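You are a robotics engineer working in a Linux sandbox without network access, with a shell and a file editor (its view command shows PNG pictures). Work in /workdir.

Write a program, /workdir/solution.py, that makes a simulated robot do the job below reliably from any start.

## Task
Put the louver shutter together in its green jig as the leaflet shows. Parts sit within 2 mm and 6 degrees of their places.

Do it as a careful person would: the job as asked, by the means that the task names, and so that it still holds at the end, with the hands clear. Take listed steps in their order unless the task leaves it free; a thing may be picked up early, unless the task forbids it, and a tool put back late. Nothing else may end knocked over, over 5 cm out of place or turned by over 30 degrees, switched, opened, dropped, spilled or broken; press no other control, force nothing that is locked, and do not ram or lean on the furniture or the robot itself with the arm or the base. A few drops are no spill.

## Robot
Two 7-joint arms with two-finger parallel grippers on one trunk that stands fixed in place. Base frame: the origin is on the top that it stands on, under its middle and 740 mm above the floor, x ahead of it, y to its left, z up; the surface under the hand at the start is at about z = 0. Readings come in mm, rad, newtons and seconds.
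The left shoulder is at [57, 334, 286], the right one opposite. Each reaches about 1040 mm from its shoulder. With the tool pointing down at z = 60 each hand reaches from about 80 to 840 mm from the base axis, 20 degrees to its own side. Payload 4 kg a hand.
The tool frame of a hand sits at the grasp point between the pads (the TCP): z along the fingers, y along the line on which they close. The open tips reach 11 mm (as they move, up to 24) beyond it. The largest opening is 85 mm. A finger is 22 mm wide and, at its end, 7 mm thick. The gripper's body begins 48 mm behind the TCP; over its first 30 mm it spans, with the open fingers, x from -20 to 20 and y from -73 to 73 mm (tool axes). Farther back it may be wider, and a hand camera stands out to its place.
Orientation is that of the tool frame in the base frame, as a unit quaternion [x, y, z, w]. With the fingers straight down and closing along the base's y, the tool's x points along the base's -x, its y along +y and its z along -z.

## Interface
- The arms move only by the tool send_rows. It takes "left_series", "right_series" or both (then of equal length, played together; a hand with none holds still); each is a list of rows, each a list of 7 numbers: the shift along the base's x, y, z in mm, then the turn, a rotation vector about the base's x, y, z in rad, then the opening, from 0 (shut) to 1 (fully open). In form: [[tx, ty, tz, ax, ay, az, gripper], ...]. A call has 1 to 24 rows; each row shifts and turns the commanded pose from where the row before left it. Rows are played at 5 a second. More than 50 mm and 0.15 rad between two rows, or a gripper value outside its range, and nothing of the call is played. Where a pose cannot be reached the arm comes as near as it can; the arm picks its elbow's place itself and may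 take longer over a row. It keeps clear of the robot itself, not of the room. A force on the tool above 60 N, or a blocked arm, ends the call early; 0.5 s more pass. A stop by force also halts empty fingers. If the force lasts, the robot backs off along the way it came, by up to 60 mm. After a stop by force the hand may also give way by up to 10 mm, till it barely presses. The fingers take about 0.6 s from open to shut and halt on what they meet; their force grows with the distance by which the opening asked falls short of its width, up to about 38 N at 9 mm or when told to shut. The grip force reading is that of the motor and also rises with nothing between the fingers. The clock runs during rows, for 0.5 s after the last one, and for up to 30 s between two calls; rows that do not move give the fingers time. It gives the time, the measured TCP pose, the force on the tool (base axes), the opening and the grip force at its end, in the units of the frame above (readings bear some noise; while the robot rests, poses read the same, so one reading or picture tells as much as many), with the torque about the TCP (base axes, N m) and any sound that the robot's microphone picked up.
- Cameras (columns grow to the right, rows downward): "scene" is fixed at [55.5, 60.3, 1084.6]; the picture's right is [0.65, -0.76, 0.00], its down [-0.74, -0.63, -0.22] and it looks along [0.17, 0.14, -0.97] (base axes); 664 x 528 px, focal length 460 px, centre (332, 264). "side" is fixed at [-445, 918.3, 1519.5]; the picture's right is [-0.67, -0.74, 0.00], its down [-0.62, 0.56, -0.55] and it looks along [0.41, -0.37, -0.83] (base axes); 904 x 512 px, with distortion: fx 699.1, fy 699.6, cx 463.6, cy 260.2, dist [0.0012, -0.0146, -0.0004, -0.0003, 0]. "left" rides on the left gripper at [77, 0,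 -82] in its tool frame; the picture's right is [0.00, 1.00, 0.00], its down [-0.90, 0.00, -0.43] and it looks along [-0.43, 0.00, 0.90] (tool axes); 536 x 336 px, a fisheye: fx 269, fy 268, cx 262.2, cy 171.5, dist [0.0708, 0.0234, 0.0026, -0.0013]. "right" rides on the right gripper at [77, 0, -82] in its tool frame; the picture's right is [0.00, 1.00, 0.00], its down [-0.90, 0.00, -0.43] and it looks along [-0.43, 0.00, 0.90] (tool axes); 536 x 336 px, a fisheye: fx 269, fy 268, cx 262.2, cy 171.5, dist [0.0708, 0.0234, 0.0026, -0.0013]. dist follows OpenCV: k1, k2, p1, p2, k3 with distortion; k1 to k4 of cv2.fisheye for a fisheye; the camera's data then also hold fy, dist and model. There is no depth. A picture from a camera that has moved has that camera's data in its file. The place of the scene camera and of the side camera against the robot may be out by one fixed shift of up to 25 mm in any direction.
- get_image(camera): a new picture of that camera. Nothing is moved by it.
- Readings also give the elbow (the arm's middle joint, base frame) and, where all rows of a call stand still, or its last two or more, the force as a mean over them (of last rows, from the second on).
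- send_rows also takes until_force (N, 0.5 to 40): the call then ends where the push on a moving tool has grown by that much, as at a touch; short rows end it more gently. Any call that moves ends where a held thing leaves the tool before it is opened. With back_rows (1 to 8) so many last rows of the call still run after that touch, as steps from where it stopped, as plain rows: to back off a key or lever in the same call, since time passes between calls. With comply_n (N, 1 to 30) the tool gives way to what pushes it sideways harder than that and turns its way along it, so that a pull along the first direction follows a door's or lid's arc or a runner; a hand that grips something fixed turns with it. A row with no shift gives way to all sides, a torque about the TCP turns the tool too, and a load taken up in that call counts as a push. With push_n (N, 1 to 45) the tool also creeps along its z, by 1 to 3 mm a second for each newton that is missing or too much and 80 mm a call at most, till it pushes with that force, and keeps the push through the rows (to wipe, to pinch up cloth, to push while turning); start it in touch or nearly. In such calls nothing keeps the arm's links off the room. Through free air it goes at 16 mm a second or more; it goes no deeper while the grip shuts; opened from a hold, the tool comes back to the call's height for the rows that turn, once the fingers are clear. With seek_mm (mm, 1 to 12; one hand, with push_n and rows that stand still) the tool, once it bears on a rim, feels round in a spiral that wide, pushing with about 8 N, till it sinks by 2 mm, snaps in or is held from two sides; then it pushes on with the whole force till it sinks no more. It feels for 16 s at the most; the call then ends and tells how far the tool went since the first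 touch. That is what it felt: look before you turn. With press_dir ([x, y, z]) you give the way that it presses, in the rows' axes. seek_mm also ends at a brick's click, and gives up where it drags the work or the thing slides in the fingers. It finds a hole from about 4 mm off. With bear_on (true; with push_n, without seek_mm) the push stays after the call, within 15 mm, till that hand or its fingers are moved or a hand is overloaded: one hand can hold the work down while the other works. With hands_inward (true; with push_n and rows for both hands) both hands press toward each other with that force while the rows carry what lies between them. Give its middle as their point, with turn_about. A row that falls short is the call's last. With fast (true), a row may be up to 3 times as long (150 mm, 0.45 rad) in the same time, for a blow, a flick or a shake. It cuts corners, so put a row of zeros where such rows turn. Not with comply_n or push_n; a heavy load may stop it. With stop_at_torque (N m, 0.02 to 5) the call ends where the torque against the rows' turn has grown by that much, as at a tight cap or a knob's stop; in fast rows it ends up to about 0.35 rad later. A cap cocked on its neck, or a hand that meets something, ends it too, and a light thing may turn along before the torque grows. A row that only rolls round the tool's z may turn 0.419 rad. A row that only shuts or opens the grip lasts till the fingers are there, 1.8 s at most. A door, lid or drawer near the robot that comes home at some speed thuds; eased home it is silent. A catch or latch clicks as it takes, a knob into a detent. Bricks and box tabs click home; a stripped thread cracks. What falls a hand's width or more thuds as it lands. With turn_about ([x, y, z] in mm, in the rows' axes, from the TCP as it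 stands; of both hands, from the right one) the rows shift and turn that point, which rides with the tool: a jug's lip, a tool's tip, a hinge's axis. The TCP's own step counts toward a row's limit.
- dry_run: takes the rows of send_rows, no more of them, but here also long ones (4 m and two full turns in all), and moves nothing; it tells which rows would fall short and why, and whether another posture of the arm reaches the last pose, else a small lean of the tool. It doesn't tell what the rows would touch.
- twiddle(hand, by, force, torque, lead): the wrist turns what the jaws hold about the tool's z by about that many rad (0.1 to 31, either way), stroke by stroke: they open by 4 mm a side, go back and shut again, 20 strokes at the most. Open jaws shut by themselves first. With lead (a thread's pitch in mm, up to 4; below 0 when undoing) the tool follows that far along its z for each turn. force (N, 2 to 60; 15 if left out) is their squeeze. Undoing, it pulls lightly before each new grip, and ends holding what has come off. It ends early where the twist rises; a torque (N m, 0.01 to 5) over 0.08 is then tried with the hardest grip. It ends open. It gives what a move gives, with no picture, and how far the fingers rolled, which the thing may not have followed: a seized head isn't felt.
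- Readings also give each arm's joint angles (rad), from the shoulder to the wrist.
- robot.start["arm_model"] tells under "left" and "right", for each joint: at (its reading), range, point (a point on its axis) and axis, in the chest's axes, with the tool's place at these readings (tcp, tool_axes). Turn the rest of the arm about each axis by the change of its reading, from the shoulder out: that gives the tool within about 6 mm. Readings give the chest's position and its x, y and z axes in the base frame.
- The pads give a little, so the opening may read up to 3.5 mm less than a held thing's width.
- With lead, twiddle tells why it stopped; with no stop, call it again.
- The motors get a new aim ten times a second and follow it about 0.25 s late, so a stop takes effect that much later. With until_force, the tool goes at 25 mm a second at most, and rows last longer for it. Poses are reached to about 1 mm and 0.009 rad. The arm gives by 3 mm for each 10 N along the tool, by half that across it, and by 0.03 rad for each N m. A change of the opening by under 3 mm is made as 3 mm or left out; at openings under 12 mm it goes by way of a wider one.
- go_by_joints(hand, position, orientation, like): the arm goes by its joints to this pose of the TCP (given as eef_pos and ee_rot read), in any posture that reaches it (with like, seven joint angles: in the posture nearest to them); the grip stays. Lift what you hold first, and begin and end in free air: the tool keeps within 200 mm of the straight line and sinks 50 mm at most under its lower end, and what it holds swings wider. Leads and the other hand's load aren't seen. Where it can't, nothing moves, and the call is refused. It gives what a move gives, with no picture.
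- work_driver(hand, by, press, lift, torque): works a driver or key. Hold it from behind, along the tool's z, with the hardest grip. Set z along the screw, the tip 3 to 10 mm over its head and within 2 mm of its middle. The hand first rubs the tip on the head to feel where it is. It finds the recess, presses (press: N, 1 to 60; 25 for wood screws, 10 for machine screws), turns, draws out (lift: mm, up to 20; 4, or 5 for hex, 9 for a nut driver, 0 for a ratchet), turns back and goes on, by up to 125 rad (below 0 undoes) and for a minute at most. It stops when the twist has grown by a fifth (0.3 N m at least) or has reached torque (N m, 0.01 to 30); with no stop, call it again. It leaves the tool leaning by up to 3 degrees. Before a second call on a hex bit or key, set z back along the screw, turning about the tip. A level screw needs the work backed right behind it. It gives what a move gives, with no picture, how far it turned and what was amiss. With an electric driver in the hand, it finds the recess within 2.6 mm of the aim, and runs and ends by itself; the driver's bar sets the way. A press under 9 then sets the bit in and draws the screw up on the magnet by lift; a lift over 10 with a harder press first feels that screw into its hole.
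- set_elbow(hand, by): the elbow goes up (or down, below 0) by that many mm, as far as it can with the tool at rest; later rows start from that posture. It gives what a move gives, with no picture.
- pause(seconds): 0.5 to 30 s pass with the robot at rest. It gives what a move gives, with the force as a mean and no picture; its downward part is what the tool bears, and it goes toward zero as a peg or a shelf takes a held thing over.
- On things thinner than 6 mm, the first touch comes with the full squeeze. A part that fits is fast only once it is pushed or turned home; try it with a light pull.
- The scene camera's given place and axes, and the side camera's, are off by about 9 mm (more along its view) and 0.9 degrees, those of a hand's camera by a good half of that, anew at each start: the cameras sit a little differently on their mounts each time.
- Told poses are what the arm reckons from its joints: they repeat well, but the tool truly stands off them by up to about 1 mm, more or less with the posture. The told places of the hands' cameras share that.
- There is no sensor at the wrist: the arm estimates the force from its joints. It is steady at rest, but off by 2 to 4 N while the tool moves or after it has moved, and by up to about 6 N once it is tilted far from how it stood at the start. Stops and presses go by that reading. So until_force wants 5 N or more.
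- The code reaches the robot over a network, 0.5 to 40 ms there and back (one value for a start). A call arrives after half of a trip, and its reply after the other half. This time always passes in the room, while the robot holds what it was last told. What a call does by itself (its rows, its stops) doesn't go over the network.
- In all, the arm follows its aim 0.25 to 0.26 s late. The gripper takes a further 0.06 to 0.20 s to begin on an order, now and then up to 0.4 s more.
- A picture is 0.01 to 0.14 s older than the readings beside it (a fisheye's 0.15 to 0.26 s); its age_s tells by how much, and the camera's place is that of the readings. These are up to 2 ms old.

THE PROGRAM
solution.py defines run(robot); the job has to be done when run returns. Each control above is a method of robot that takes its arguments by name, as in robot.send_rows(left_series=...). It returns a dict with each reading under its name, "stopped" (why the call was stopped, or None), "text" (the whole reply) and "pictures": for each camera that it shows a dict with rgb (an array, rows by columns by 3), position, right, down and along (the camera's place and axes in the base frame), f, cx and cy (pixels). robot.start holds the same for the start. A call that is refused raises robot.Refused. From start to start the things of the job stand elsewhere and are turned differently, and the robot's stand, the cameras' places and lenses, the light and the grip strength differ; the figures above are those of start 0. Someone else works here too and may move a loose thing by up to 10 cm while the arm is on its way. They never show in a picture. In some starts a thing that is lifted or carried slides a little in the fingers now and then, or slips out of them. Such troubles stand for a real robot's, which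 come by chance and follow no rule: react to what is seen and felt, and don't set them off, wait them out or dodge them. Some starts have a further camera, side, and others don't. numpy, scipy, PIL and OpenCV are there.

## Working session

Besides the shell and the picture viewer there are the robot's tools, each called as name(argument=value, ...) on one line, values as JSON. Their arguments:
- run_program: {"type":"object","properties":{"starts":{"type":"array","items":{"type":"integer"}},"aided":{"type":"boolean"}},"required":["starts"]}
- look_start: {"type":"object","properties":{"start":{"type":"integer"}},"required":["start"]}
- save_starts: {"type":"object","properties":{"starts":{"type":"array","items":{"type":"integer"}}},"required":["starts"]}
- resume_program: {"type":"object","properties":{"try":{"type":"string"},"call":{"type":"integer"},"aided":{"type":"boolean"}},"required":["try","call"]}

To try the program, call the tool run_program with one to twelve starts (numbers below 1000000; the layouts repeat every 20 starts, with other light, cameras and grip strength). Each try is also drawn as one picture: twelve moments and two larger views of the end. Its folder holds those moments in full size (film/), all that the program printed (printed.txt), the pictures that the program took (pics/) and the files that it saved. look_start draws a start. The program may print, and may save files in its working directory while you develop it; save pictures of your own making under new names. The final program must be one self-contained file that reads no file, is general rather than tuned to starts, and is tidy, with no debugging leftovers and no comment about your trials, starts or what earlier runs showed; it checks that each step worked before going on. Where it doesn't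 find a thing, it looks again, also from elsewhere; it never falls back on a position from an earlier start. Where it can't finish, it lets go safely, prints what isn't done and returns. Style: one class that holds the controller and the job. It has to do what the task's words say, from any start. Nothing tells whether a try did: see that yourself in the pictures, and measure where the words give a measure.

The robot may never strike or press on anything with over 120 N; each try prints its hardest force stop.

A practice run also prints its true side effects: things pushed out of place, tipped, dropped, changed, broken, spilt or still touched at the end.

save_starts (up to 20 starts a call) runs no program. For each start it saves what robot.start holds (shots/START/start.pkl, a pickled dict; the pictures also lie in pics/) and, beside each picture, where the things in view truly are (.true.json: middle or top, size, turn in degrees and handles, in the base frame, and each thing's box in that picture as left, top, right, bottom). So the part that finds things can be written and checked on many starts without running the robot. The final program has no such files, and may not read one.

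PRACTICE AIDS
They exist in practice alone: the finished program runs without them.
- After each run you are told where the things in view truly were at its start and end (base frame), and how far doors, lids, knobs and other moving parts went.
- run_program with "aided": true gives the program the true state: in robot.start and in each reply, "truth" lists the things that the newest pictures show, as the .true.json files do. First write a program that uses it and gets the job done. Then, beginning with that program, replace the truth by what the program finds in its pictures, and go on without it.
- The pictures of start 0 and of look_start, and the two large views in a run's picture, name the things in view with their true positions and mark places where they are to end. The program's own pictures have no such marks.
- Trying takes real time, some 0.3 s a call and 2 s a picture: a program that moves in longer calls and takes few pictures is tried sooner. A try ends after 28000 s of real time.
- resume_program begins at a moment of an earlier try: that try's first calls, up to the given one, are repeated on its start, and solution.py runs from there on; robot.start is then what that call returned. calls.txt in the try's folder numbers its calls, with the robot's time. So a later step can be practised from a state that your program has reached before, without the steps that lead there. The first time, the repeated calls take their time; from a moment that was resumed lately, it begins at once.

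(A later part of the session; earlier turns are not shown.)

```bash
cd /workdir; cat src/c_detect.py src/d_parts.py
```

```text
# ---------------------------------------------------------------- finding things

CELL, VOXEL = 2.0, 3.0
COLOURS = {**dict.fromkeys(("hinge stile", "plain stile", "rail", "cover"), "red"),
           **dict.fromkeys(("slat", "rack", "peg block"), "tan"), "peg": "dark"}


def around(centre, reach=250):
    return [(middle - reach, middle + reach) for middle in centre[:2]]


def log_colours(view):
    logs = np.log(cv2.GaussianBlur(view.rgb, (0, 0), 0.7) + 6)
    return np.dstack([logs[..., 0] - logs[..., 1], logs[..., 2] - logs[..., 1], logs.mean(2)])


def table_colour(views):
    """The grey table's colour in the pictures of one camera."""
    colours = np.concatenate([log_colours(view)[view.clear > 0.99][::7] for view in views])
    grey = (np.abs(colours[:, :2] - [0.04, -0.06]) < 0.15).all(1) & (colours[:, 2] > np.log(70))
    return np.median(colours[grey], axis=0)


def colour_mask(view, colour):
    """How surely each pixel that shows the room has the named colour, from 0 to 1."""
    if colour not in view.masks:
        red, blue, light = np.moveaxis(log_colours(view) - view.mount.table, 2, 0)
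        tan = (-blue - 0.15 + 0.25 * np.maximum(light, 0), 0.05 - red - 0.7 * blue, red + 0.02)
        margins = {"green": (-red - 0.08, -red - blue - 0.15),
                   "red": (red - 0.18, red + 0.7 * blue - 0.09),
                   "tan": tan, "pale": (*tan, (light + 0.25) / 3, 0.2 - red),
                   "dark": ((-light - 0.62) / 4, red + 0.04, 0.25 - red)}[colour]
        view.masks[colour] = np.clip(0.5 + np.min(margins, axis=0) / 0.08, 0, 1).astype(np.float32)
    return view.masks[colour] * view.clear


@functools.lru_cache(maxsize=None)
def outline(kind):
    return skin(SHAPES[kind].boxes, 6)


def credence(views, item, known):
    """The evidence for a part, less if it floats, sticks in another thing or lacks its colour."""
    scene = solids(bodies(known) + [(UPRIGHT, TABLE)])
    unsupported = max(abs(clearance(transform(item.pose, outline(item.kind)), scene)) - 2.5, 0)
    spine = transform(item.pose, np.outer(np.linspace(-0.8, 0.8, 9), long_axis(item.kind)))
    coloured, seen = sum(
        ~hidden(camera(view)[:3, 3], spine, scene)
        @ sample(np.dstack([colour_mask(view, COLOURS[item.kind]), view.clear]), project(view, spine)[None])[0]
        for view in views)
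    return evidence(views, item, known) - min(0.06 * unsupported, 0.25) - 0.4 * max(1 - coloured / (0.7 * seen + 1), 0)


def overhead(views, colour, heights, area):
    """A map of the table: how surely the views agree on that colour at all the heights."""
    grid = np.stack(np.meshgrid(*[np.arange(*span, CELL) for span in area], indexing="ij"), -1)
    masks = [np.dstack([colour_mask(view, colour), view.clear]) for view in views]
    layers = []
    for height in heights:
        points = np.dstack([grid, np.full(grid.shape[:2], height)])
        total = np.zeros(grid.shape)
        for view, mask in zip(views, masks):
            nearness = 300 ** 2 / ((points - camera(view)[:3, 3]) ** 2).sum(2, keepdims=True)
            total += sample(mask, project(view, points)) * nearness ** 2
        layers.append(total[..., 0] / (total[..., 1] + 0.002))
    return np.min(layers, axis=0).astype(np.float32) ** 2


def find_patches(chart, area, boxes, border, least):
    """Planar poses at which the boxes stand out in a map, the clearest first."""
    middles, halves = boxes.mean(1)[:, :2], (boxes[:, 1] - boxes[:, 0])[:, :2] / 2
    extent = np.abs(boxes[..., :2]).max((0, 1))
    reach = int((np.linalg.norm(extent) + border) / CELL) + 1
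    grid = np.stack(np.mgrid[-reach:reach + 1, -reach:reach + 1], -1) * CELL
    best, best_yaw = np.zeros_like(chart), np.zeros_like(chart)
    for yaw in np.arange(0, 180, max(2.0, 250 / extent.max())):
        outside = (np.abs((grid @ spin(Z, yaw)[:2, :2])[:, :, None] - middles) - halves).max(3).min(2)
        inner = np.clip(0.5 - outside / CELL, 0, 1)
        rim = np.clip(0.5 - (outside - border) / CELL, 0, 1) - inner
        score = cv2.filter2D(chart, -1, inner / inner.sum() - rim / rim.sum(), borderType=cv2.BORDER_CONSTANT)
        best_yaw[score > best] = yaw
        best = np.maximum(best, score)
    peaks = np.argwhere((best == maximum_filter(best, int(extent.min() + 3) | 1)) & (best > least))
    return [shift(area[0][0] + i * CELL, area[1][0] + j * CELL) @ spin(Z, best_yaw[i, j])
            for i, j in sorted(peaks, key=lambda peak: -best[tuple(peak)])]


def footprint(colour, heights, boxes, border, least, guesses):
    """How a thing shows in a map, and the kinds and poses that such a patch may stand for."""
    return Record(colour=colour, heights=heights, boxes=np.array(boxes), border=border, least=least, guesses=guesses)


RACK_PLACES = [shift(0, RACK_PITCH * k, 22) for k in range(-3, 4)]
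FIXTURES = [
    footprint("tan", [31], [transform(place, SHAPES["slat"].boxes[0]) for place in RACK_PLACES], 11, 0.15,
              [("full rack", np.eye(4))]),
    footprint("tan", [15], [block(34, 160, 0, 0)], 10, 0.5, [("peg block", np.eye(4))]),
]
LOOSE_PARTS = [
    footprint("red", [8], [block(300, 34, 0, 0)], 10, 0.4,
              [("cover", shift(z=4.5))] + [(kind, shift(z=14) @ spin(Z, yaw))
                                           for kind in ("hinge stile", "plain stile") for yaw in (0, 180)]),
    footprint("red", [20], [block(190, 40, 0, 0)], 10, 0.4, [("rail", shift(z=14))]),
    footprint("dark", [8, 19, 30], [block(9, 9, 0, 0)], 6, 0.15, [("peg", shift(z=PEG_LENGTH / 2))]),
    footprint("dark", [5], [block(38, 9, 0, 0)], 5, 0.2, [("peg", shift(z=PEG_RADIUS) @ spin(Y, 90))]),
]


def resting(item, spread=8.0):
    """The unknown of a thing that can only slide and turn on its support."""
    return unknown(item, (spread, spread, 0.05), (0.01, 0.01, spread))


def recognise(views, area, footprints, kinds, known, least=0.6):
    """The things of these kinds in the area that the pictures confirm, apart from the known ones."""
    found = []
    for mark in footprints:
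        if not any(kind in kinds for kind, _ in mark.guesses):
            continue
        chart = overhead(views, mark.colour, mark.heights, area)
        for patch in find_patches(chart, area, mark.boxes, mark.border, mark.least)[:12]:
            if clearance(patch[None, :3, 3] + mark.heights[0] * Z, solids(bodies(known + found))) < 2:
                continue
            guesses = [thing(kind, patch @ rest) for kind, rest in mark.guesses]
            for guess in guesses:
                near = nearest_views(views, guess)
                fit(near, [guess], known + found, [resting(guess)], (5, 3, 2))
                guess.evidence = (credence if guess.kind in PARTS else evidence)(near, guess, known + found)
            best = max(guesses, key=lambda guess: guess.evidence)
            if 0.5 < best.evidence < 0.72: print('   seen', best.kind, pv(best.pose), [float(round(g.evidence, 2)) for g in guesses])  #dbg
            if best.evidence > least:
                found.append(best)
    return found


def unexplained(views, kind, area, known):
    """Lumps of points over the area where the views agree on a colour that no known thing accounts for."""
    colour, scene = COLOURS[kind], solids(bodies(known))
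    same = solids(bodies([item for item in known if COLOURS.get(item.kind) == colour]))
    maps = []
    for view in views:
        eye, ends = camera(view)[:3, 3], sight_ends(view, 3)
        rays = ends.reshape(-1, 3)
        depth = entries(eye, rays, scene, 0.5).min(0, initial=1) * np.linalg.norm(rays - eye, axis=1)
        depth, novel = (cv2.resize(values.reshape(ends.shape[:2]).astype(np.float32), view.clear.shape[::-1])
                        for values in (depth, ~hidden(eye, rays, same, grow=1.5)))
        match = colour_mask(view, colour)
        maps.append(np.dstack([view.clear, match, match * novel, depth]))
    grid = np.stack(np.meshgrid(*[np.arange(*span, VOXEL) for span in (*area, (2, 75))], indexing="ij"), -1)
    filled = np.zeros(grid.shape[:3], bool)
    for level in range(grid.shape[2]):
        points, votes, weighed = grid[:, :, level], 0, 1e-6
        for view, chart in zip(views, maps):
            values = sample(chart, project(view, points))
            distance = np.linalg.norm(points - camera(view)[:3, 3], axis=2, keepdims=True)
            vote = values[..., :3] * (distance < values[..., 3:])
            votes, weighed = votes + vote, weighed + vote * (300 / distance) ** 3
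        filled[..., level] = (votes[..., 1] > 1.8) & (votes[..., 2] > 1.2) & (weighed[..., 1] > 0.8 * weighed[..., 0])
    lumps = label(maximum_filter(filled, 3))[0][filled]
    return [grid[filled][lumps == n] for n, size in Counter(lumps).most_common() if 8 < size < 30 * len(outline(kind))]


def poses_in_lump(kind, lump, points):
    """Poses in which a part would lie along a lump; other points on the same line count too."""
    half = np.linalg.norm(long_axis(kind))
    radius = np.sort(SHAPES[kind].boxes[0, 1])[1] + 6
    for _ in range(3):
        middle = lump.mean(0)
        axis = np.linalg.svd(lump - middle, full_matrices=False)[2][0]
        along = (points - middle) @ axis
        inside = (np.linalg.norm(np.cross(points - middle, axis), axis=1) < radius) & (np.abs(along) < 1.6 * half)
        if inside.sum() < 8:
            return []
        lump = points[inside]
    first, last = np.percentile(along[inside], (0.5, 99.5))
    if not 0.5 * half < last - first < 2.3 * half + 15:
        return []
    frame, turns = shift(*middle), []
    across = unit(np.cross(Z + 1e-3 * X, axis))
    frame[:3, :3] = np.c_[axis, across, np.cross(axis, across)]
    for flip, roll in itertools.product((0, 180), range(0, 360, 30)):
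        turn = spin(Z, flip) @ spin(X, roll) @ spin(Y, 90 * (kind == "peg"))
        if not any(np.allclose(turn @ alike, earlier) for alike in PARTS[kind].alike for earlier in turns):
            turns.append(turn)
    return [frame @ shift((first + last) / 2) @ turn for turn in turns]


def flat_slats(views, area):
    """Poses of pale patches with the size of a slat's face, at any height."""
    face = np.array([block(2 * SLAT[1, 0], 2 * SLAT[1, 2], 0, 0)])
    return [patch @ shift(z=height - SLAT[1, 1]) @ spin(X, 90) for height in (6, 15, 24, 35, 46)
            for patch in find_patches(overhead(views, "pale", [height], area), area, face, 6, 0.2)[:3]]


def laid_flat(item, known):
    """The pose nearest to the part's own at which it lies level on what is under it."""
    pose = moved(item.pose, 0, Rotation.align_vectors([Z], [item.pose[:3, :3] @ top_face(item)])[0].as_rotvec())
    underside = transform(pose, 0.6 * outline(item.kind))
    underside[:, 2] = transform(pose, outline(item.kind))[:, 2].min()
    room = clearance(underside, solids(bodies(known) + [(UPRIGHT, TABLE)]))
    return moved(pose, -room * Z) if abs(room) < 2.5 else pose


def find_stray(views, kind, area, known, hints):
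    """A part of this kind that lies anyhow in the area or near one of the hinted poses; None without one."""
    def best_of(poses, view_count, reaches):
        guesses, distinct = [thing(kind, pose) for pose in poses], []
        for guess in guesses:
            near = nearest_views(views, guess, view_count)
            fit(near, [guess], known, [unknown(guess, 8, 12)], reaches)
            guess.evidence = credence(near, guess, known)
        for guess in sorted(guesses, key=lambda guess: -guess.evidence):
            if len(distinct) < 5 and all(max(gap(nearest_alike(guess, own.pose), own.pose)) > 8 for own in distinct):
                distinct.append(guess)
        return distinct

    lumps = unexplained(views, kind, area, known)
    pairs = [np.r_[one, two] for one, two in itertools.combinations(lumps[:6], 2)
             if np.linalg.norm(one.mean(0) - two.mean(0)) < 2 * long_axis(kind).max()]
    poses = [pose for lump in lumps[:10] + pairs for pose in poses_in_lump(kind, lump, np.concatenate(lumps))]
    rough = best_of(poses + (flat_slats(views, area) if kind == "slat" else []), 3, (10, 6, 3))
    steps = [step * unit(long_axis(kind)) for step in range(-36, 37, 6) if abs(step) < long_axis(kind).max()]
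    closer = best_of([guess.pose @ shift(*step) for guess in rough for step in steps] + hints, 3, (8, 4, 3))
    final = best_of([guess.pose for guess in closer], 6, (4, 3, 2, 2))
    print('  stray', kind, [len(l) for l in lumps[:10]], [(float(round(g.evidence, 2)), pv(g.pose)) for g in final[:2]])  #dbg
    if not final or final[0].evidence < 0.55:
        return None
    flat, near = thing(kind, laid_flat(final[0], known)), nearest_views(views, final[0], 6)
    fit(near, [flat], known, [resting(flat, 2)], (3, 2))
    print('  flat', round(credence(near, flat, known), 2), pv(flat.pose))  #dbg
    return flat if credence(near, flat, known) > final[0].evidence - 0.05 else final[0]


def shown(view, item):
    """The share of the thing that lies in the clear part of the picture."""
    points = transform(item.pose, SHAPES[item.kind].edges[::4, :3])
    return sample(view.clear, project(view, points)[None]).mean()


def nearest_views(views, item, count=5):
    """The views that show most of the thing, from closest by."""
    def worth(view):
        return shown(view, item) / np.linalg.norm(camera(view)[:3, 3] - item.pose[:3, 3])
    return sorted(views, key=worth, reverse=True)[:count]


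def find_jig(views, area):
    """The jig, roughly placed, or None; its lettering tells the hinge side."""
    chart = overhead(views, "green", [JIG_HEIGHT], area)
    patches = find_patches(chart, area, SHAPES["jig"].boxes[:1], 30, 0.4)
    if not patches:
        return None

    def green_at_lettering(pose):
        strip = transform(pose, skin([box(-112, -96, -45, 45, 0, 0)], 4))
        return sample(chart, ((strip[None, :, :2] - np.array(area)[:, 0]) / CELL)[..., ::-1]).mean()
    return thing("jig", min((shift(z=JIG_HEIGHT) @ patches[0] @ spin(Z, yaw) for yaw in (0, 180)),
                            key=green_at_lettering))


def find_leaflet(views, jig):
    """The leaflet that stands somewhere behind the jig."""
    guesses = [thing("leaflet", shift(*jig.pose[:2, 3], 6) @ shift(x, y) @ spin(Z, yaw) @ spin(Y, LEAFLET_SLANT))
               for x, y, yaw in itertools.product(range(165, 270, 25), range(-100, 101, 25), (-3, 3))]
    for guess in guesses:
        fit(views, [guess], [jig], [unknown(guess, (20, 20, 0.1), (0.01, 0.01, 4))], (14, 7, 3))
        guess.evidence = evidence(views, guess, [jig])
    return max(guesses, key=lambda guess: guess.evidence)


# ---------------------------------------------------------------- the parts and their places

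def grips_on(face, width, top, leans, offsets, depths, landmark=0, cost=0.0):
    """Grips across the y of a frame in the part, from above its z; each choice is listed best first.

    The landmark is the x of a feature that the camera has to see while the part is held.
    """
    grips = []
    for flip, lean, (a, along), (d, depth) in itertools.product((0, 180), leans, enumerate(offsets), enumerate(depths)):
        tips = shift(along, 0, top - depth + 11 * abs(np.sin(np.radians(lean))))
        tool = tips @ spin(Z, flip) @ DOWN @ spin(Y, lean) @ shift(z=-fingertip(width))
        marks = transform(inverse(tool @ CAMERA), np.array([[-landmark, 0, top], [landmark, 0, top]]))
        angles = np.degrees(np.arctan2(-marks[:, 0], marks[:, 2]))
        if not landmark or ((angles > -3) & (angles < 30)).any():
            grips.append(Record(tool=face @ tool, width=width, seats=face is UPRIGHT,
                                cost=cost + ((lean - leans[0]) / 20) ** 2 + 0.15 * a + 0.6 * d))
    return grips


def fallen_grips(rolls, width, top, depths):
    """Grips on a bar that has rolled over by one of these angles."""
    return [grip for roll in rolls
            for grip in grips_on(spin(X, roll), width, top, (0, -14, 14), (0, -25, 25, -45, 45, -55, 55), depths)]


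def peg_grips():
    """Grips at a peg's end, and for a lying one also across it or from end to end."""
    grips = grips_on(UPRIGHT, 9.7, 19, (0, -15, 15, -30, 30), (0, -4, 4), (17, 13))
    grips += grips_on(spin(Y, 90), 9.7, PEG_RADIUS, (0,), (0, -8, 8, -16, 16, -20, 20), (8,))
    return grips + grips_on(spin(Y, 90) @ spin(Z, 90), PEG_LENGTH, PEG_RADIUS, (0,), (0, -4, 4, -7.5, 7.5), (8,),
                            cost=MAKESHIFT_COST)


def part(grips, alike, rests, entry, stages=(), shortfalls=(0,), hover=10, leeway=3.5):
    """How a kind of part is handled; it is seated down its own z.

    alike: turns that leave it unchanged; rests: poses in which it is put on the table; entry:
    height over its place where it begins to engage; stages: see `insert`; shortfalls: heights
    over its place at which it may be let go; hover: height over the entry for the last look;
    leeway: how far to the side of its place its middle may be seen to end.
    """
    return Record(grips=sorted(grips, key=lambda grip: grip.cost), alike=np.array(alike), rests=rests,
                  entry=entry, stages=stages, shortfalls=shortfalls, hover=hover, leeway=leeway)


def bar_rests(width, height):
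    return [shift(z=(width if roll % 180 else height) / 2) @ spin(X, roll) for roll in (0, 90, -90, 180)]


def stile(side):
    grips = grips_on(UPRIGHT, 34, 14, LEANS, (0, -15, 15, -30, 30, -45, 45), (22, 15, 9), 55)
    grips += fallen_grips((90, -90), 28, 17, (22, 12)) + fallen_grips((180,), 34, 14, (20, 10))
    return part(grips, [UPRIGHT], bar_rests(34, 28), 10, [(0, 1.8 * side, 0, 0, 6)])


MAKESHIFT_COST = 4.0
WORST_PLAN = 50.0
LEGS_TRIED = 2500
TRAVEL_LEVELS = (48, 58, 70, 90, 125, 190, 280, 380)
MEETING_PLACES = np.array([shift(x, y, z) @ spin(Z, yaw) @ spin(X, roll) for x, y, z, yaw, roll in itertools.product(
    (270, 340, 410), range(-280, 281, 70), (85, 130, 220), (0, -30, 30), (0, -15, 15))])
LEANS = (0, -12, 12, -24, 24, -36, 36)
BOTH_WAYS = [UPRIGHT, spin(Z, 180)]
ANY_WAY = BOTH_WAYS + [spin(X, 180), spin(Y, 180)]
PARTS = {
    "hinge stile": stile(1),
    "plain stile": stile(-1),
    "rail": part(grips_on(UPRIGHT, 40, 14, LEANS, (0, -12, 12, -25, 25, -40, 40), (20, 14, 9), 84)
                 + fallen_grips((90,), 28, 20, (22, 12)) + fallen_grips((180,), 40, 14, (20, 10)),
                 BOTH_WAYS, bar_rests(40, 28), 14, [(-2, 1.5, 4.5, 0, 13), (1.2, 1.5, 2.5, 0, 8)]),
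    "cover": part(grips_on(UPRIGHT, 34, 4.5, LEANS, (-45, 45, -55, 55, -70, 70, -85, 85), (7,), 136)
                  + fallen_grips((90,), 9, 17, (18, 10)), ANY_WAY, bar_rests(34, 9)[:2], 13,
                  [(0, 0, 3, 0, 11), (0, 0, 1.5, 0, 7.5), (0, -2.3, 1, 1, 6.5), (0, 2.3, 1, -1, 6.5)],
                  hover=8, leeway=1.6),
    "slat": part(grips_on(UPRIGHT, 5.6, 13, (-9, -14, -20, -26), (0,), (13, 10, 8))
                 + fallen_grips((90,), 26, 2.9, (4.8,)), ANY_WAY, bar_rests(5.85, 26)[:2], 31,
                 [(-3, -0.3, 6, 0, 28.5), (1.0, -0.3, 3, 0, 22)], (9, 14, 17, 20, 22), 16),
    "peg": part(peg_grips(), [spin(X, flip) @ spin(Z, yaw) for flip in (0, 180) for yaw in range(0, 360, 15)],
                [shift(z=19), shift(z=PEG_RADIUS) @ spin(Y, 90)], FRAME_HEIGHT - 3, (), (12,), 12),
}


def leaflet_places():
    """The places in the jig's frame, in the leaflet's order.

    Each names the earlier places that it has to match, with the points (x, y) where it meets them.
    """
    def place(name, kind, pose, *joints):
        return Record(name=name, kind=kind, pose=pose, joints=joints, item=None)

    lengthwise, middle = spin(Z, -90), FRAME_HEIGHT / 2
    stiles = {x: place(kind, kind, shift(x, 0, middle) @ lengthwise)
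              for kind, x in (("hinge stile", -PEG_X), ("plain stile", PEG_X))}
    rails = {y: place(f"rail {n}", "rail", shift(0, y, middle) @ spin(Z, 180 * (y < 0)),
                      *[(stiles[x], (x, y)) for x in stiles])
             for n, y in enumerate((PEG_Y, -PEG_Y), 1)}
    pegs = [place(f"peg {n}", "peg", shift(x, y, 3 + PEG_LENGTH / 2), (stiles[x], (x, y)), (rails[y], (x, y)))
            for n, (x, y) in enumerate(itertools.product(stiles, rails), 1)]
    slats = [place(f"slat {n}", "slat", shift(0, y, 16) @ spin(X, SLOT_SLANT),
                   *[(stiles[x], (0.85 * x, y)) for x in stiles])
             for n, y in enumerate(SLOT_PITCH * np.arange(3, -4, -1), 1)]
    covers = [place(f"cover {n}", "cover", shift(x, 0, FRAME_HEIGHT + 4.5) @ lengthwise,
                    *[(stiles[x], (x, y)) for y in rails])
              for n, x in enumerate((PEG_X, -PEG_X), 1)]
    return [*stiles.values(), *rails.values(), *pegs, *slats, *covers]


def matching_pose(place, jig):
    """Where the part has to go so as to meet the parts that are in already."""
    if not place.joints:
        return jig.pose @ place.pose
    points, errors = [], []
    for other, point in place.joints:
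        actual = inverse(jig.pose) @ nearest_alike(other.item, jig.pose @ other.pose)
        points.append(np.r_[point, FRAME_HEIGHT / 2])
        errors.append(transform(actual @ inverse(other.pose), points[-1]) - points[-1])
    span = points[1] - points[0]
    turn = np.cross(span, errors[1] - errors[0])[2] / (span @ span + 1)
    return jig.pose @ moved(place.pose, np.mean(errors, axis=0) * [1, 1, 0], turn * Z)


def nearest_alike(item, pose):
    """Of the poses that look the same as the item's own, the nearest to the given one."""
    return min((item.pose @ turn for turn in PARTS[item.kind].alike), key=lambda own: gap(own, pose)[1])


def misfit(item, pose, goal):
    """How far the ends of a part at this pose are from where they belong: to the side, and too high."""
    ends = np.outer((-1, 1), long_axis(item.kind))
    errors = min((transform(inverse(goal) @ pose @ turn, ends) - ends for turn in PARTS[item.kind].alike),
                 key=np.linalg.norm)
    return np.abs(errors[:, :2]).max(), errors[:, 2].max()


@functools.lru_cache(maxsize=64)
def gripper_skin(opening):
    boxes = gripper_boxes(opening)
    return np.r_[skin(boxes[:4], 5.5), skin(boxes[4:], 16)]


def effort(hand, tools):
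    """How awkward each of the tool poses is for the arm."""
    arm = posture(hand, tools)
    return np.where((arm.strain > 1) | (np.abs(arm.roll) > ROLL_LIMIT), np.inf,
                    4 * arm.strain ** 3 + (arm.roll / 150) ** 6)


def crowding(room):
    """The price of passing a thing at this distance."""
    return np.inf if room < -2.5 else 1.5 * max(2.5 - room, 0) ** 2 + 0.02 * max(8 - room, 0)


def stance_at(tool, width, play=5.0, way=None, cost=0.0, shortfall=0):
    """A tool pose at which the fingers shut on or open from a part; the tool comes and goes along `way`."""
    return Record(tool=tool, width=width, opening=width + 2 * play, cost=cost, shortfall=shortfall,
                  way=-tool[:3, 2] if way is None else way)


def best_stance(hand, tools, width, scene, shortfalls=(0,), bound=WORST_PLAN):
    """The best stance among equivalent tool poses; None if none costs less than the bound."""
    tools = tools[tools[:, 2, 2] < -0.55]
    tools = tools[(tools[:, 2, :3] @ gripper_skin(width + 4).T).min(1, initial=0) + tools[:, 2, 3] > -1]
    if not len(tools):
        return None
    ways = unit(Z - tools[:, 2:3, 1] * tools[:, :3, 1])
    raised = tools.copy()
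    raised[:, :3, 3] += 50 * ways
    best, efforts = None, np.maximum(effort(hand, tools), effort(hand, raised))
    for n, shortfall, play in itertools.product(np.argsort(efforts), shortfalls, (5, 3.5, 2)):
        cost = efforts[n] + 0.08 * (shortfall - shortfalls[0]) + 0.15 * (5 - play) ** 2
        for rise in (0, 20, 50):
            if cost < bound:
                pose = moved(tools[n], (shortfall + rise) * ways[n])
                cost += crowding(clearance(transform(pose, gripper_skin(width + 2 * play)), scene, 8))
        if cost < bound:
            best, bound = stance_at(tools[n], width, play, ways[n], cost, shortfall), cost
    return best


def hands_gap(first, second):
    """The least distance between two open grippers, each given as a stance."""
    return min(clearance(transform(one.tool, gripper_skin(one.opening)),
                         solids([(two.tool, gripper_boxes(two.opening))]))
               for one, two in ((first, second), (second, first)))


def meeting_poses(left, right):
    """Poses in the air for a part that the hands hold with these tools, given in its frame."""
    up, across = -left[:3, 2] - right[:3, 2], right[:3, 2] - left[:3, 2]
    level = np.eye(4)
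    level[:3, :3] = Rotation.align_vectors([Y, Z], [across, up + 0.01 * left[:3, 0]], [100, 1])[0].as_matrix()
    return MEETING_PLACES @ level


def waypoints(start, goal, points):
    """Poses by which a way may lead, with the points above the table's clutter.

    They come in three groups: straight over the start, anywhere between, straight over the goal.
    """
    random = np.random.default_rng(0)

    def lifted(pose, level):
        return moved(pose, max(level - transform(pose, points)[:, 2].min(), 0) * Z)

    def strayed(end, spread):
        target = random.normal(430, 90), random.uniform(*sorted((start[1, 3], goal[1, 3]))) + random.normal(0, 40), end[2, 3]
        return upright(moved(end, spread * (target - end[:3, 3]), spread * random.normal(0, 1.2) * Z),
                       min(2 * spread * random.random(), 1))

    def over(end):
        return list({pose[2, 3]: pose for pose in (lifted(end, level) for level in TRAVEL_LEVELS)}.values())

    return over(start), [lifted(strayed(end, spread), level) for level, end, spread in itertools.product(
        TRAVEL_LEVELS, (start, goal), np.linspace(0.1, 1, 12))], over(goal)


def find_way(hand, start, goal, groups, leg):
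    """Best-first search for a short way by the waypoints; `leg` gives the path from pose to pose, or None."""
    first, between, last = ([pose for pose in group if leg(pose, pose)] for group in groups)
    poses = np.array([start, *first, *between, *last, goal])
    features = np.c_[poses[:, :3, 3], 100 * poses[:, :3, 2], 1.5 * posture(hand, poses).roll]
    spans, end = cdist(features, features) + 1, len(poses) - 1
    queue, paths = [(spans[0, n] + spans[n, end], spans[0, n], 0, n) for n in range(1, len(first) + 1)], {0: []}
    heapq.heapify(queue)
    for _ in range(LEGS_TRIED):
        while queue and queue[0][3] in paths:
            heapq.heappop(queue)
        if not queue:
            break
        _, length, before, here = heapq.heappop(queue)
        path = leg(poses[before], poses[here])
        if path:
            paths[here] = paths[before] + path
            if here == end:
                return paths[here]
            for n in range(1, end + (here >= end - len(last))):
                onward = length + spans[here, n] + 30
                heapq.heappush(queue, (onward + 1.2 * spans[n, end], onward, here, n))
    return None
```

```bash
cd /workdir; sed -n 1,400p src/e_class.py
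```

```text
# ---------------------------------------------------------------- the controller and the job

TABLE_AREA = ((0, 780), (-660, 800))
SURVEY_HEIGHT = 320.0
SURVEY_STATIONS = ((480, 140, 250), (310, 10, 175), (480, 320, 120), (520, 470, 190), (360, 620, 260))
SWEEP_CHANGES = ((0, 0, 0), (-30, 60, -35), (20, -70, 35))
LOOK_HEIGHT = 56.0
SPOTS_COMPARED = 40
DETOUR_COST = 12.0
HANDOVER_COST = 14.0
RETRY_COST = 1.5
CRAMPED_COST = 10.0
HANDS_APART = 6.0
PRESS_FORCE = 32.0
PUSH_LENGTHS = (16, 30, 55, 80, 110)
ATTEMPTS = 8
USUAL_JOINTS = [0.0, 0.3, 0.0, 1.5, 0.0, 1.4]
MAX_ROWS = 24
FRAME_KINDS = ("hinge stile", "plain stile", "rail")


class ShutterAssembly:
    """Builds the shutter; a step that cannot be done raises RuntimeError."""

    def __init__(self, robot):
        self.robot = robot
        self.reading = robot.start
        self.opening = {hand: FULL_OPENING for hand in HANDS}
        self.mount = {hand: Record(pose=np.eye(4), table=None) for hand in HANDS}
        self.held = {hand: None for hand in HANDS}
        self.active = None
        self.sweeps = 0
        self.tried = []
        self.focus = None
        self.losses = {}
        self.jig = None
        self.fixtures = []
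        self.loose = []
        self.places = leaflet_places()

    def seated(self):
        return [place.item for place in self.places if place.item]

    def things(self):
        return self.fixtures + self.seated() + self.loose

    # ------------------------------------------------------------ moving

    def tool(self, hand):
        pose = shift(*self.reading[hand + "_eef_pos"])
        pose[:3, :3] = Rotation.from_quat(self.reading[hand + "_ee_rot"]).as_matrix()
        return pose

    def rows(self, hand, poses):
        share = self.opening[hand] / FULL_OPENING
        return [[*offset(a, b).tolist(), share] for a, b in zip([self.tool(hand)] + poses, poses)]

    def follow(self, hand, poses, **options):
        """Play the poses; tells whether the tool arrived without a stop."""
        rows = self.rows(hand, poses)
        for first in range(0, len(rows), MAX_ROWS):
            series = rows[first:first + MAX_ROWS]
            self.reading = self.robot.send_rows(**{hand + "_series": series}, **options)
            if self.held[hand]:
                self.focus = self.tool(hand)[:3, 3]
            distance, angle = gap(self.tool(hand), poses[first + len(series) - 1])
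            if self.reading["stopped"] or distance > 8 or angle > 4:
                return False
        return True

    def arm_bodies(self, hand):
        tool, elbow = self.tool(hand), np.array(self.reading[hand + "_elbow"])
        return [(tool, gripper_boxes(self.reading[hand + "_width"])), limb(shoulder(hand), elbow, 55),
                limb(elbow, transform(tool, -WRIST_TO_TCP * Z), 50)]

    def furniture(self, but=()):
        """All that stands still, except for some things."""
        room = bodies([item for item in self.things() if all(item is not own for own in but)])
        return room + [(UPRIGHT, np.r_[TRUNK, TABLE])]

    def obstacles(self, hand):
        """What this hand and its load have to keep clear of."""
        load = self.held[other(hand)]
        carried = [(self.tool(other(hand)) @ load.grip, SHAPES[load.kind].boxes)] if load else []
        return solids(self.furniture() + self.arm_bodies(other(hand)) + carried)

    def route(self, hand, goal):
        """A free path to the goal, as low and as direct as arm and room allow; None without one."""
        start, scene, load = self.tool(hand), self.obstacles(hand), self.held[hand]
        points, stride = gripper_skin(self.opening[hand]), 24.0 if load else 35.0
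        if load:
            points = np.r_[points, transform(load.grip, skin(SHAPES[load.kind].boxes, 9))]
        ends = [(end, clearance(transform(end, points), scene) - 2) for end in (start, goal)]
        now = posture(hand, start)

        def free(pose, wanted):
            margin = min(wanted, *(room + wanted / 140 * np.hypot(*(pose - end)[:2, 3]) for end, room in ends))
            return clearance(transform(pose, points), scene, 15) > margin

        def leg(first, last, wanted):
            yaw = heading(first, last)
            for turn in (yaw, yaw - np.copysign(360, yaw)):
                path = blend(first, last, turn, stride)
                arm = posture(hand, [first] + path)
                if np.abs(np.diff(arm.roll)).max() < 180:
                    within_reach = (np.abs(arm.roll).max() < max(ROLL_LIMIT + 8, abs(now.roll[0]) + 3)
                                    and arm.strain.max() < max(1, now.strain[0]) + 0.1)
                    return path if within_reach and all(free(pose, wanted) for pose in path[::-4] + path) else None
            return None

        groups = waypoints(start, goal, points)
        for wanted in (14, 4):
            path = find_way(hand, start, goal, groups, functools.partial(leg, wanted=wanted))
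            if path:
                return path
        return None

    def travel(self, hand, goal):
        """Take the tool to the goal; where the arm cannot go on, it comes back the same way."""
        start, path = self.tool(hand), self.route(hand, goal)
        if path is None:
            raise RuntimeError(f"the {hand} hand has no free way to {goal[:3, 3].round()}")
        if not self.follow(hand, path):
            reason = self.reading["stopped"]
            if not reason:
                reached = np.argmin([sum(gap(self.tool(hand), pose)) for pose in path])
                back = [*path[:reached][::-1], start]
                self.follow(hand, blend(self.tool(hand), back[0]) + back[1:])
            raise RuntimeError(f"the {hand} hand did not get through: {reason or 'out of reach'}")
        droop = posture(hand, goal).elbow[0] - self.reading[hand + "_elbow"][2]
        if droop > 10:
            self.reading = self.robot.set_elbow(hand=hand, by=float(droop))
            print('  elbow', round(droop), np.degrees(self.reading[hand + '_joint angles']).round(), offset(goal, self.tool(hand)).round(2))  #dbg

    def rise(self, hand, height):
        """Take the tool straight up, and the arm out of a posture that leans backward."""
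        self.slide(hand, max(height - self.tool(hand)[2, 3], 0) * Z, 25.0)
        joints = self.reading[hand + "_joint angles"]
        if joints[1] < 0:
            self.slide(hand, max(SURVEY_HEIGHT - self.tool(hand)[2, 3], 0) * Z, 25.0)
            self.reading = self.robot.go_by_joints(hand=hand, position=list(self.reading[hand + "_eef_pos"]),
                                                   orientation=list(self.reading[hand + "_ee_rot"]),
                                                   like=USUAL_JOINTS + [joints[6]])
            print('  unflipped', np.degrees(self.reading[hand + '_joint angles']).round())  #dbg

    def park(self, hand):
        rest = shift(200, 720 * SIDE[hand], SURVEY_HEIGHT) @ spin(Z, 240 * SIDE[hand]) @ DOWN
        if gap(self.tool(hand), rest)[0] > 120:
            self.travel(hand, rest)

    def take_over(self, hand):
        self.park(other(hand))
        self.active = hand

    # ------------------------------------------------------------ looking

    def picture(self, hand):
        self.reading = self.robot.pause(seconds=0.5)
        picture = self.robot.get_image(camera=hand)["pictures"][hand]
        own = gripper_boxes(self.reading[hand + "_width"])[:-BOXES_BEHIND_CAMERA]
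        screens = [(self.tool(hand), own), (np.eye(4), TRUNK)] + self.arm_bodies(other(hand))
        screens += bodies([item for item in self.fixtures if item.kind == "leaflet"])
        return make_view(picture, self.mount[hand], screens)

    def pictures_from(self, hand, poses):
        """A picture from each of the tool poses that the hand can get to."""
        views = []
        for pose in poses:
            if effort(hand, pose) < np.inf:
                self.take_over(hand)
                if self.route(hand, pose):
                    self.travel(hand, pose)
                    views.append(self.picture(hand))
        return views

    def sweep(self):
        """Pictures of the whole table from both hands, each time from somewhat other places."""
        dx, dy, turn = SWEEP_CHANGES[self.sweeps % len(SWEEP_CHANGES)]
        self.sweeps += 1
        return [view for hand in HANDS for view in self.pictures_from(
            hand, [shift(x + dx, (y + dy) * SIDE[hand], SURVEY_HEIGHT) @ spin(Z, (yaw + turn) * SIDE[hand]) @ DOWN
                   for x, y, yaw in SURVEY_STATIONS])]

    def look_round(self, hand, centre):
        """Close pictures of a point on the table from three sides."""
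        home = np.degrees(np.arctan2(*(shoulder(hand) - centre)[1::-1]))
        poses = []
        for turn, height in ((-110, 200), (0, 150), (110, 200)):
            choices = [shift(*centre[:2], height) @ spin(Z, home) @ spin(Y, lean) @ spin(Z, turn) @ DOWN
                       for lean in (0, -15, 15, -30, 30)]
            poses += [pose for pose in choices if effort(hand, pose) < 4][:1]
        return self.pictures_from(hand, poses)

    def calibrate(self, views, reaches):
        """Fit the jig together with the true places of the cameras on the hands."""
        unknowns = [resting(self.jig, 20)] + [unknown(mount, 10, 1) for mount in self.mount.values()]
        for kind, stage in zip(("jig plate", "jig"), reaches):
            self.jig.kind = kind
            fit(views, [self.jig], self.things(), unknowns, stage)
            unknowns += [unknown(view.drift, 0.4, 0.06) for view in views]
            for view in views:
                mask_screens(view)

    def survey(self):
        """Find the jig, calibrate on it, and find all else on the table."""
        if self.jig: return  #dbg
        for hand in HANDS:
            self.rise(hand, SURVEY_HEIGHT)
        views = []
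        for _ in SWEEP_CHANGES:
            views += self.sweep()
            for mount in self.mount.values():
                mount.table = table_colour([view for view in views if view.mount is mount])
            self.jig = find_jig(views, TABLE_AREA)
            if self.jig:
                break
        else:
            raise RuntimeError("the jig is not to be seen")
        self.calibrate(views, [(14, 9, 6), (4,)])
        leaflet = find_leaflet(views, self.jig)
        self.fixtures = [self.jig, leaflet, thing("wall", shift(leaflet.pose[0, 3]))]
        for view in views:
            view.screens += bodies([leaflet])
            view.drift.pose = np.eye(4)
        for hand in HANDS[::-1]:
            views += self.look_round(hand, self.jig.pose[:3, 3])
        self.calibrate(views, [(10, 6, 4), (4, 3, 2, 2)])
        print('jig', pv(self.jig.pose), 'leaflet', pv(leaflet.pose), round(leaflet.evidence, 2), [pv(m.pose) for m in self.mount.values()])  #dbg
        self.take_stock(views, TABLE_AREA)
        if self.missing():
            self.take_stock(views + self.sweep(), TABLE_AREA)

    def missing(self):
        """The kinds of the parts that are still needed but have no known place, one for each."""
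        needed = Counter(place.kind for place in self.places if not place.item)
        return needed - Counter(item.kind for item in self.loose + [*filter(None, self.held.values())])

    def take_stock(self, views, area, least=0.6):
        """Forget the loose parts that are gone from their places, and look for the missing ones."""
        for item in list(self.loose):
            near = [view for view in nearest_views(views, item) if shown(view, item) > 0.7]
            if len(near) > 1:
                fit(near, [item], self.things(), [resting(item, 1.5)], (3, 2))
                if evidence(near, item, self.things()) < 0.5:
                    print('  gone', item.kind, pv(item.pose), round(evidence(near, item, self.things()), 2))  #dbg
                    self.loose.remove(item)
        unseen = {"rack", "peg block"} - {item.kind for item in self.fixtures}
        for item in recognise(views, area, FIXTURES, unseen | {"full " + kind for kind in unseen}, self.things()):
            if item.kind == "full rack":
                item.kind = "rack"
                self.loose += [thing("slat", item.pose @ place) for place in RACK_PLACES]
            self.fixtures.append(item)
        found = recognise(views, area, LOOSE_PARTS, self.missing(), self.things(), least)
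        for item in sorted(found, key=lambda item: -item.evidence):
            print('  found', item.kind, pv(item.pose), round(item.evidence, 2), item.kind in self.missing())  #dbg
            if item.kind in self.missing():
                self.loose.append(item)

    def adopt_stray(self, views, area, place):
        """Look for a part that lies anyhow, and again from close by; one in an empty place counts as seated."""
        goal, entry = matching_pose(place, self.jig), PARTS[place.kind].entry
        slope = np.degrees(entry / np.linalg.norm(long_axis(place.kind))) / 2
        hints = [goal @ shift(z=rise * entry) @ spin(Y, tilt * slope)
                 for rise, tilt in ((0, 0), (0.3, 0), (0.6, 0), (1, 0), (0.5, 1), (0.5, -1))]
        hints += [rack.pose @ slot for rack in self.fixtures for slot in RACK_PLACES
                  if (rack.kind, place.kind) == ("rack", "slat")]
        item = find_stray(views, place.kind, area, self.things(), hints)
        if item:
            centre = item.pose[:3, 3]
            views += self.look_round(self.active, centre) or self.look_round(other(self.active), centre)
            item = find_stray(views, place.kind, around(centre, long_axis(item.kind).max() + 50), self.things(), [item.pose])
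        if not item:
            return False
        print('  adopted', self.robot.true(item))  #dbg
        for empty in self.places:
            if empty.kind == item.kind and not empty.item:
                aside, height = misfit(item, item.pose, matching_pose(empty, self.jig))
                if aside < 3 and height < (PARTS["peg"].entry - 6 if item.kind == "peg" else 3) and not self.off_centre(item, empty):
                    empty.item = item
                    if item.kind == "peg":
                        self.confirm(self.active, empty)
                    return True
        item.stray = True
        self.loose.append(item)
        return True

    def search(self, place):
        """Take stock where the work was last, and of the whole table if a part for the place is missing after that."""
        centre, views, self.opening = self.focus, [], dict.fromkeys(HANDS, FULL_OPENING)
        for hand, area in ((self.active, around(centre)), (other(self.active), around(centre)), (None, TABLE_AREA)):
            views += self.look_round(hand, centre) if hand else self.sweep()
            if len(views) > 1:
                self.take_stock(views, area, 0.72)
                while self.missing()[place.kind] and self.adopt_stray(views, area, place):
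                    pass
                if not self.missing()[place.kind]:
                    return
        self.losses[place.kind] = centre

    def measure(self, view, item, guesses, spread):
        """Fit a part and the frame in the jig to one view; tells how well the part is confirmed."""
        best_fit(view, spread, self.things(), guesses, (10, 6, 3))
        frame = [bar for bar in self.seated() if bar.kind in FRAME_KINDS and bar is not item]
        unknowns = [spread, unknown(view.drift, 0.5, 0.08)]
        unknowns += [unknown(bar, (0.4, 0.4, 0.05), (0.01, 0.01, 0.2)) for bar in frame]
        fit([view], [item, self.jig] + frame, self.things(), unknowns, (3, 2))
        return evidence([view], item, self.things())

    # ------------------------------------------------------------ planning a grip

    def choice(self, hand, grip, cost):
        """A hand with a grip; what has been tried for the present place costs more."""
        wear = sum(RETRY_COST * (1 + (earlier.grip is grip)) for earlier in self.tried if earlier.hand == hand)
        return Record(hand=hand, grip=grip, cost=cost + grip.cost + wear)

    def endings(self, place):
        """Each hand with each grip that can seat a part in the place, the cheapest first."""
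        kind, goal = PARTS[place.kind], matching_pose(place, self.jig)
        scene = solids(self.furniture([item for item in self.loose if item.stray]))
        endings = []
        for hand, grip in itertools.product(HANDS, kind.grips):
            stance = grip.seats and best_stance(hand, goal @ kind.alike @ grip.tool, grip.width, scene, kind.shortfalls)
            if stance:
                endings.append(self.choice(hand, grip, stance.cost))
        return sorted(endings, key=lambda ending: ending.cost)

    def any_grips(self, kind, cost):
        return sorted((self.choice(hand, grip, cost) for grip in PARTS[kind].grips for hand in HANDS),
                      key=lambda choice: choice.cost)

    def picks(self, item, choices, bound=WORST_PLAN, improving=True):
        """Plans to pick the item up with one of the hands and grips, which come cheapest first."""
        scene, plans = solids(self.furniture([item])), []
        for choice in choices:
            cost = choice.cost + 0.3 * (choice.hand != self.active)
            if choice.cost >= bound:
                break
            tools = item.pose @ PARTS[item.kind].alike @ choice.grip.tool
            stance = best_stance(choice.hand, tools, choice.grip.width, scene, bound=bound - cost)
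            if stance:
                plans.append(Record(item=item, hand=choice.hand, grip=choice.grip, stance=stance,
                                    cost=cost + stance.cost, meeting=None))
                bound = plans[-1].cost if improving else bound
        return sorted(plans, key=lambda plan: plan.cost)

    def meeting(self, item, stances):
        """The best pose in the air for a part that both hands hold, and its cost."""
        poses = meeting_poses(*(stances[hand].tool for hand in HANDS))
        costs = sum(effort(hand, poses @ stances[hand].tool) for hand in HANDS) + 0.01 * poses[:, 2, 3]
        scene, shell = solids(self.furniture([item])), skin(SHAPES[item.kind].boxes, 20)
        points = np.concatenate([shell] + [transform(s.tool, gripper_skin(s.opening + 20)) for s in stances.values()])
        best, bound = None, WORST_PLAN
        for n in np.argsort(costs):
            if costs[n] >= bound:
                break
            beneath = transform(poses[n], shell) * [1, 1, 0] + 40 * Z
            cost = costs[n] + 0.15 * (40 - clearance(beneath, scene, 40))
            if cost < bound and clearance(transform(poses[n], points), scene) > 20:
                best, bound = poses[n], cost
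        return best, bound

    def plan_handover(self, item, endings, bound):
        """The best way to pick the item up with one hand and pass it to the other; None without one."""
        takers = endings + [choice for choice in self.any_grips(item.kind, DETOUR_COST) if choice.grip.seats]
        givers = [choice for choice in self.any_grips(item.kind, 0) if choice.grip.cost < MAKESHIFT_COST]
        pairs = [(plan.cost + taker.cost + HANDOVER_COST, plan, taker)
                 for plan in self.picks(item, givers, bound, improving=False)
                 for taker in takers if taker.hand != plan.hand]
        best, trials = None, 0
        for cost, plan, taker in sorted(pairs, key=lambda pair: pair[0])[:1500]:
            if cost + 3 > bound or trials > 40:
                break
            giver = stance_at(inverse(item.pose) @ plan.stance.tool, plan.stance.width)
            tools = PARTS[item.kind].alike @ taker.grip.tool
            for tool in tools[np.abs(np.abs(tools[:, :3, 1] @ giver.tool[:3, 1]) - 0.5) > 0.49]:
                stances = {plan.hand: giver, taker.hand: stance_at(tool, taker.grip.width)}
                if hands_gap(*stances.values()) > HANDS_APART:
                    pose, extra = self.meeting(item, stances)
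                    trials += 1
                    if pose is not None and cost + extra < bound:
                        bound = cost + extra
                        best = Record(**{**vars(plan), "cost": bound, "meeting": Record(pose=pose, stances=stances)})
        return best

    def best_plan(self, items, endings):
        """How to take up one of the items, the first rather than the later ones; None if there is no way.

        Best is one grip for the whole way, then a new grip from the table or in the air, and last just
        to get the part into the open.
        """
        choices = self.any_grips(items[0].kind, DETOUR_COST)
        useful = sorted(endings + [choice for choice in choices if choice.grip.seats], key=lambda choice: choice.cost)
        best, bound = None, WORST_PLAN
        for rank, item in enumerate(items):
            for plan in self.picks(item, useful, bound - rank)[:1]:
                best, bound = plan, plan.cost + rank
        for item in items:
            best = self.plan_handover(item, endings, best.cost if best else WORST_PLAN) or best
```

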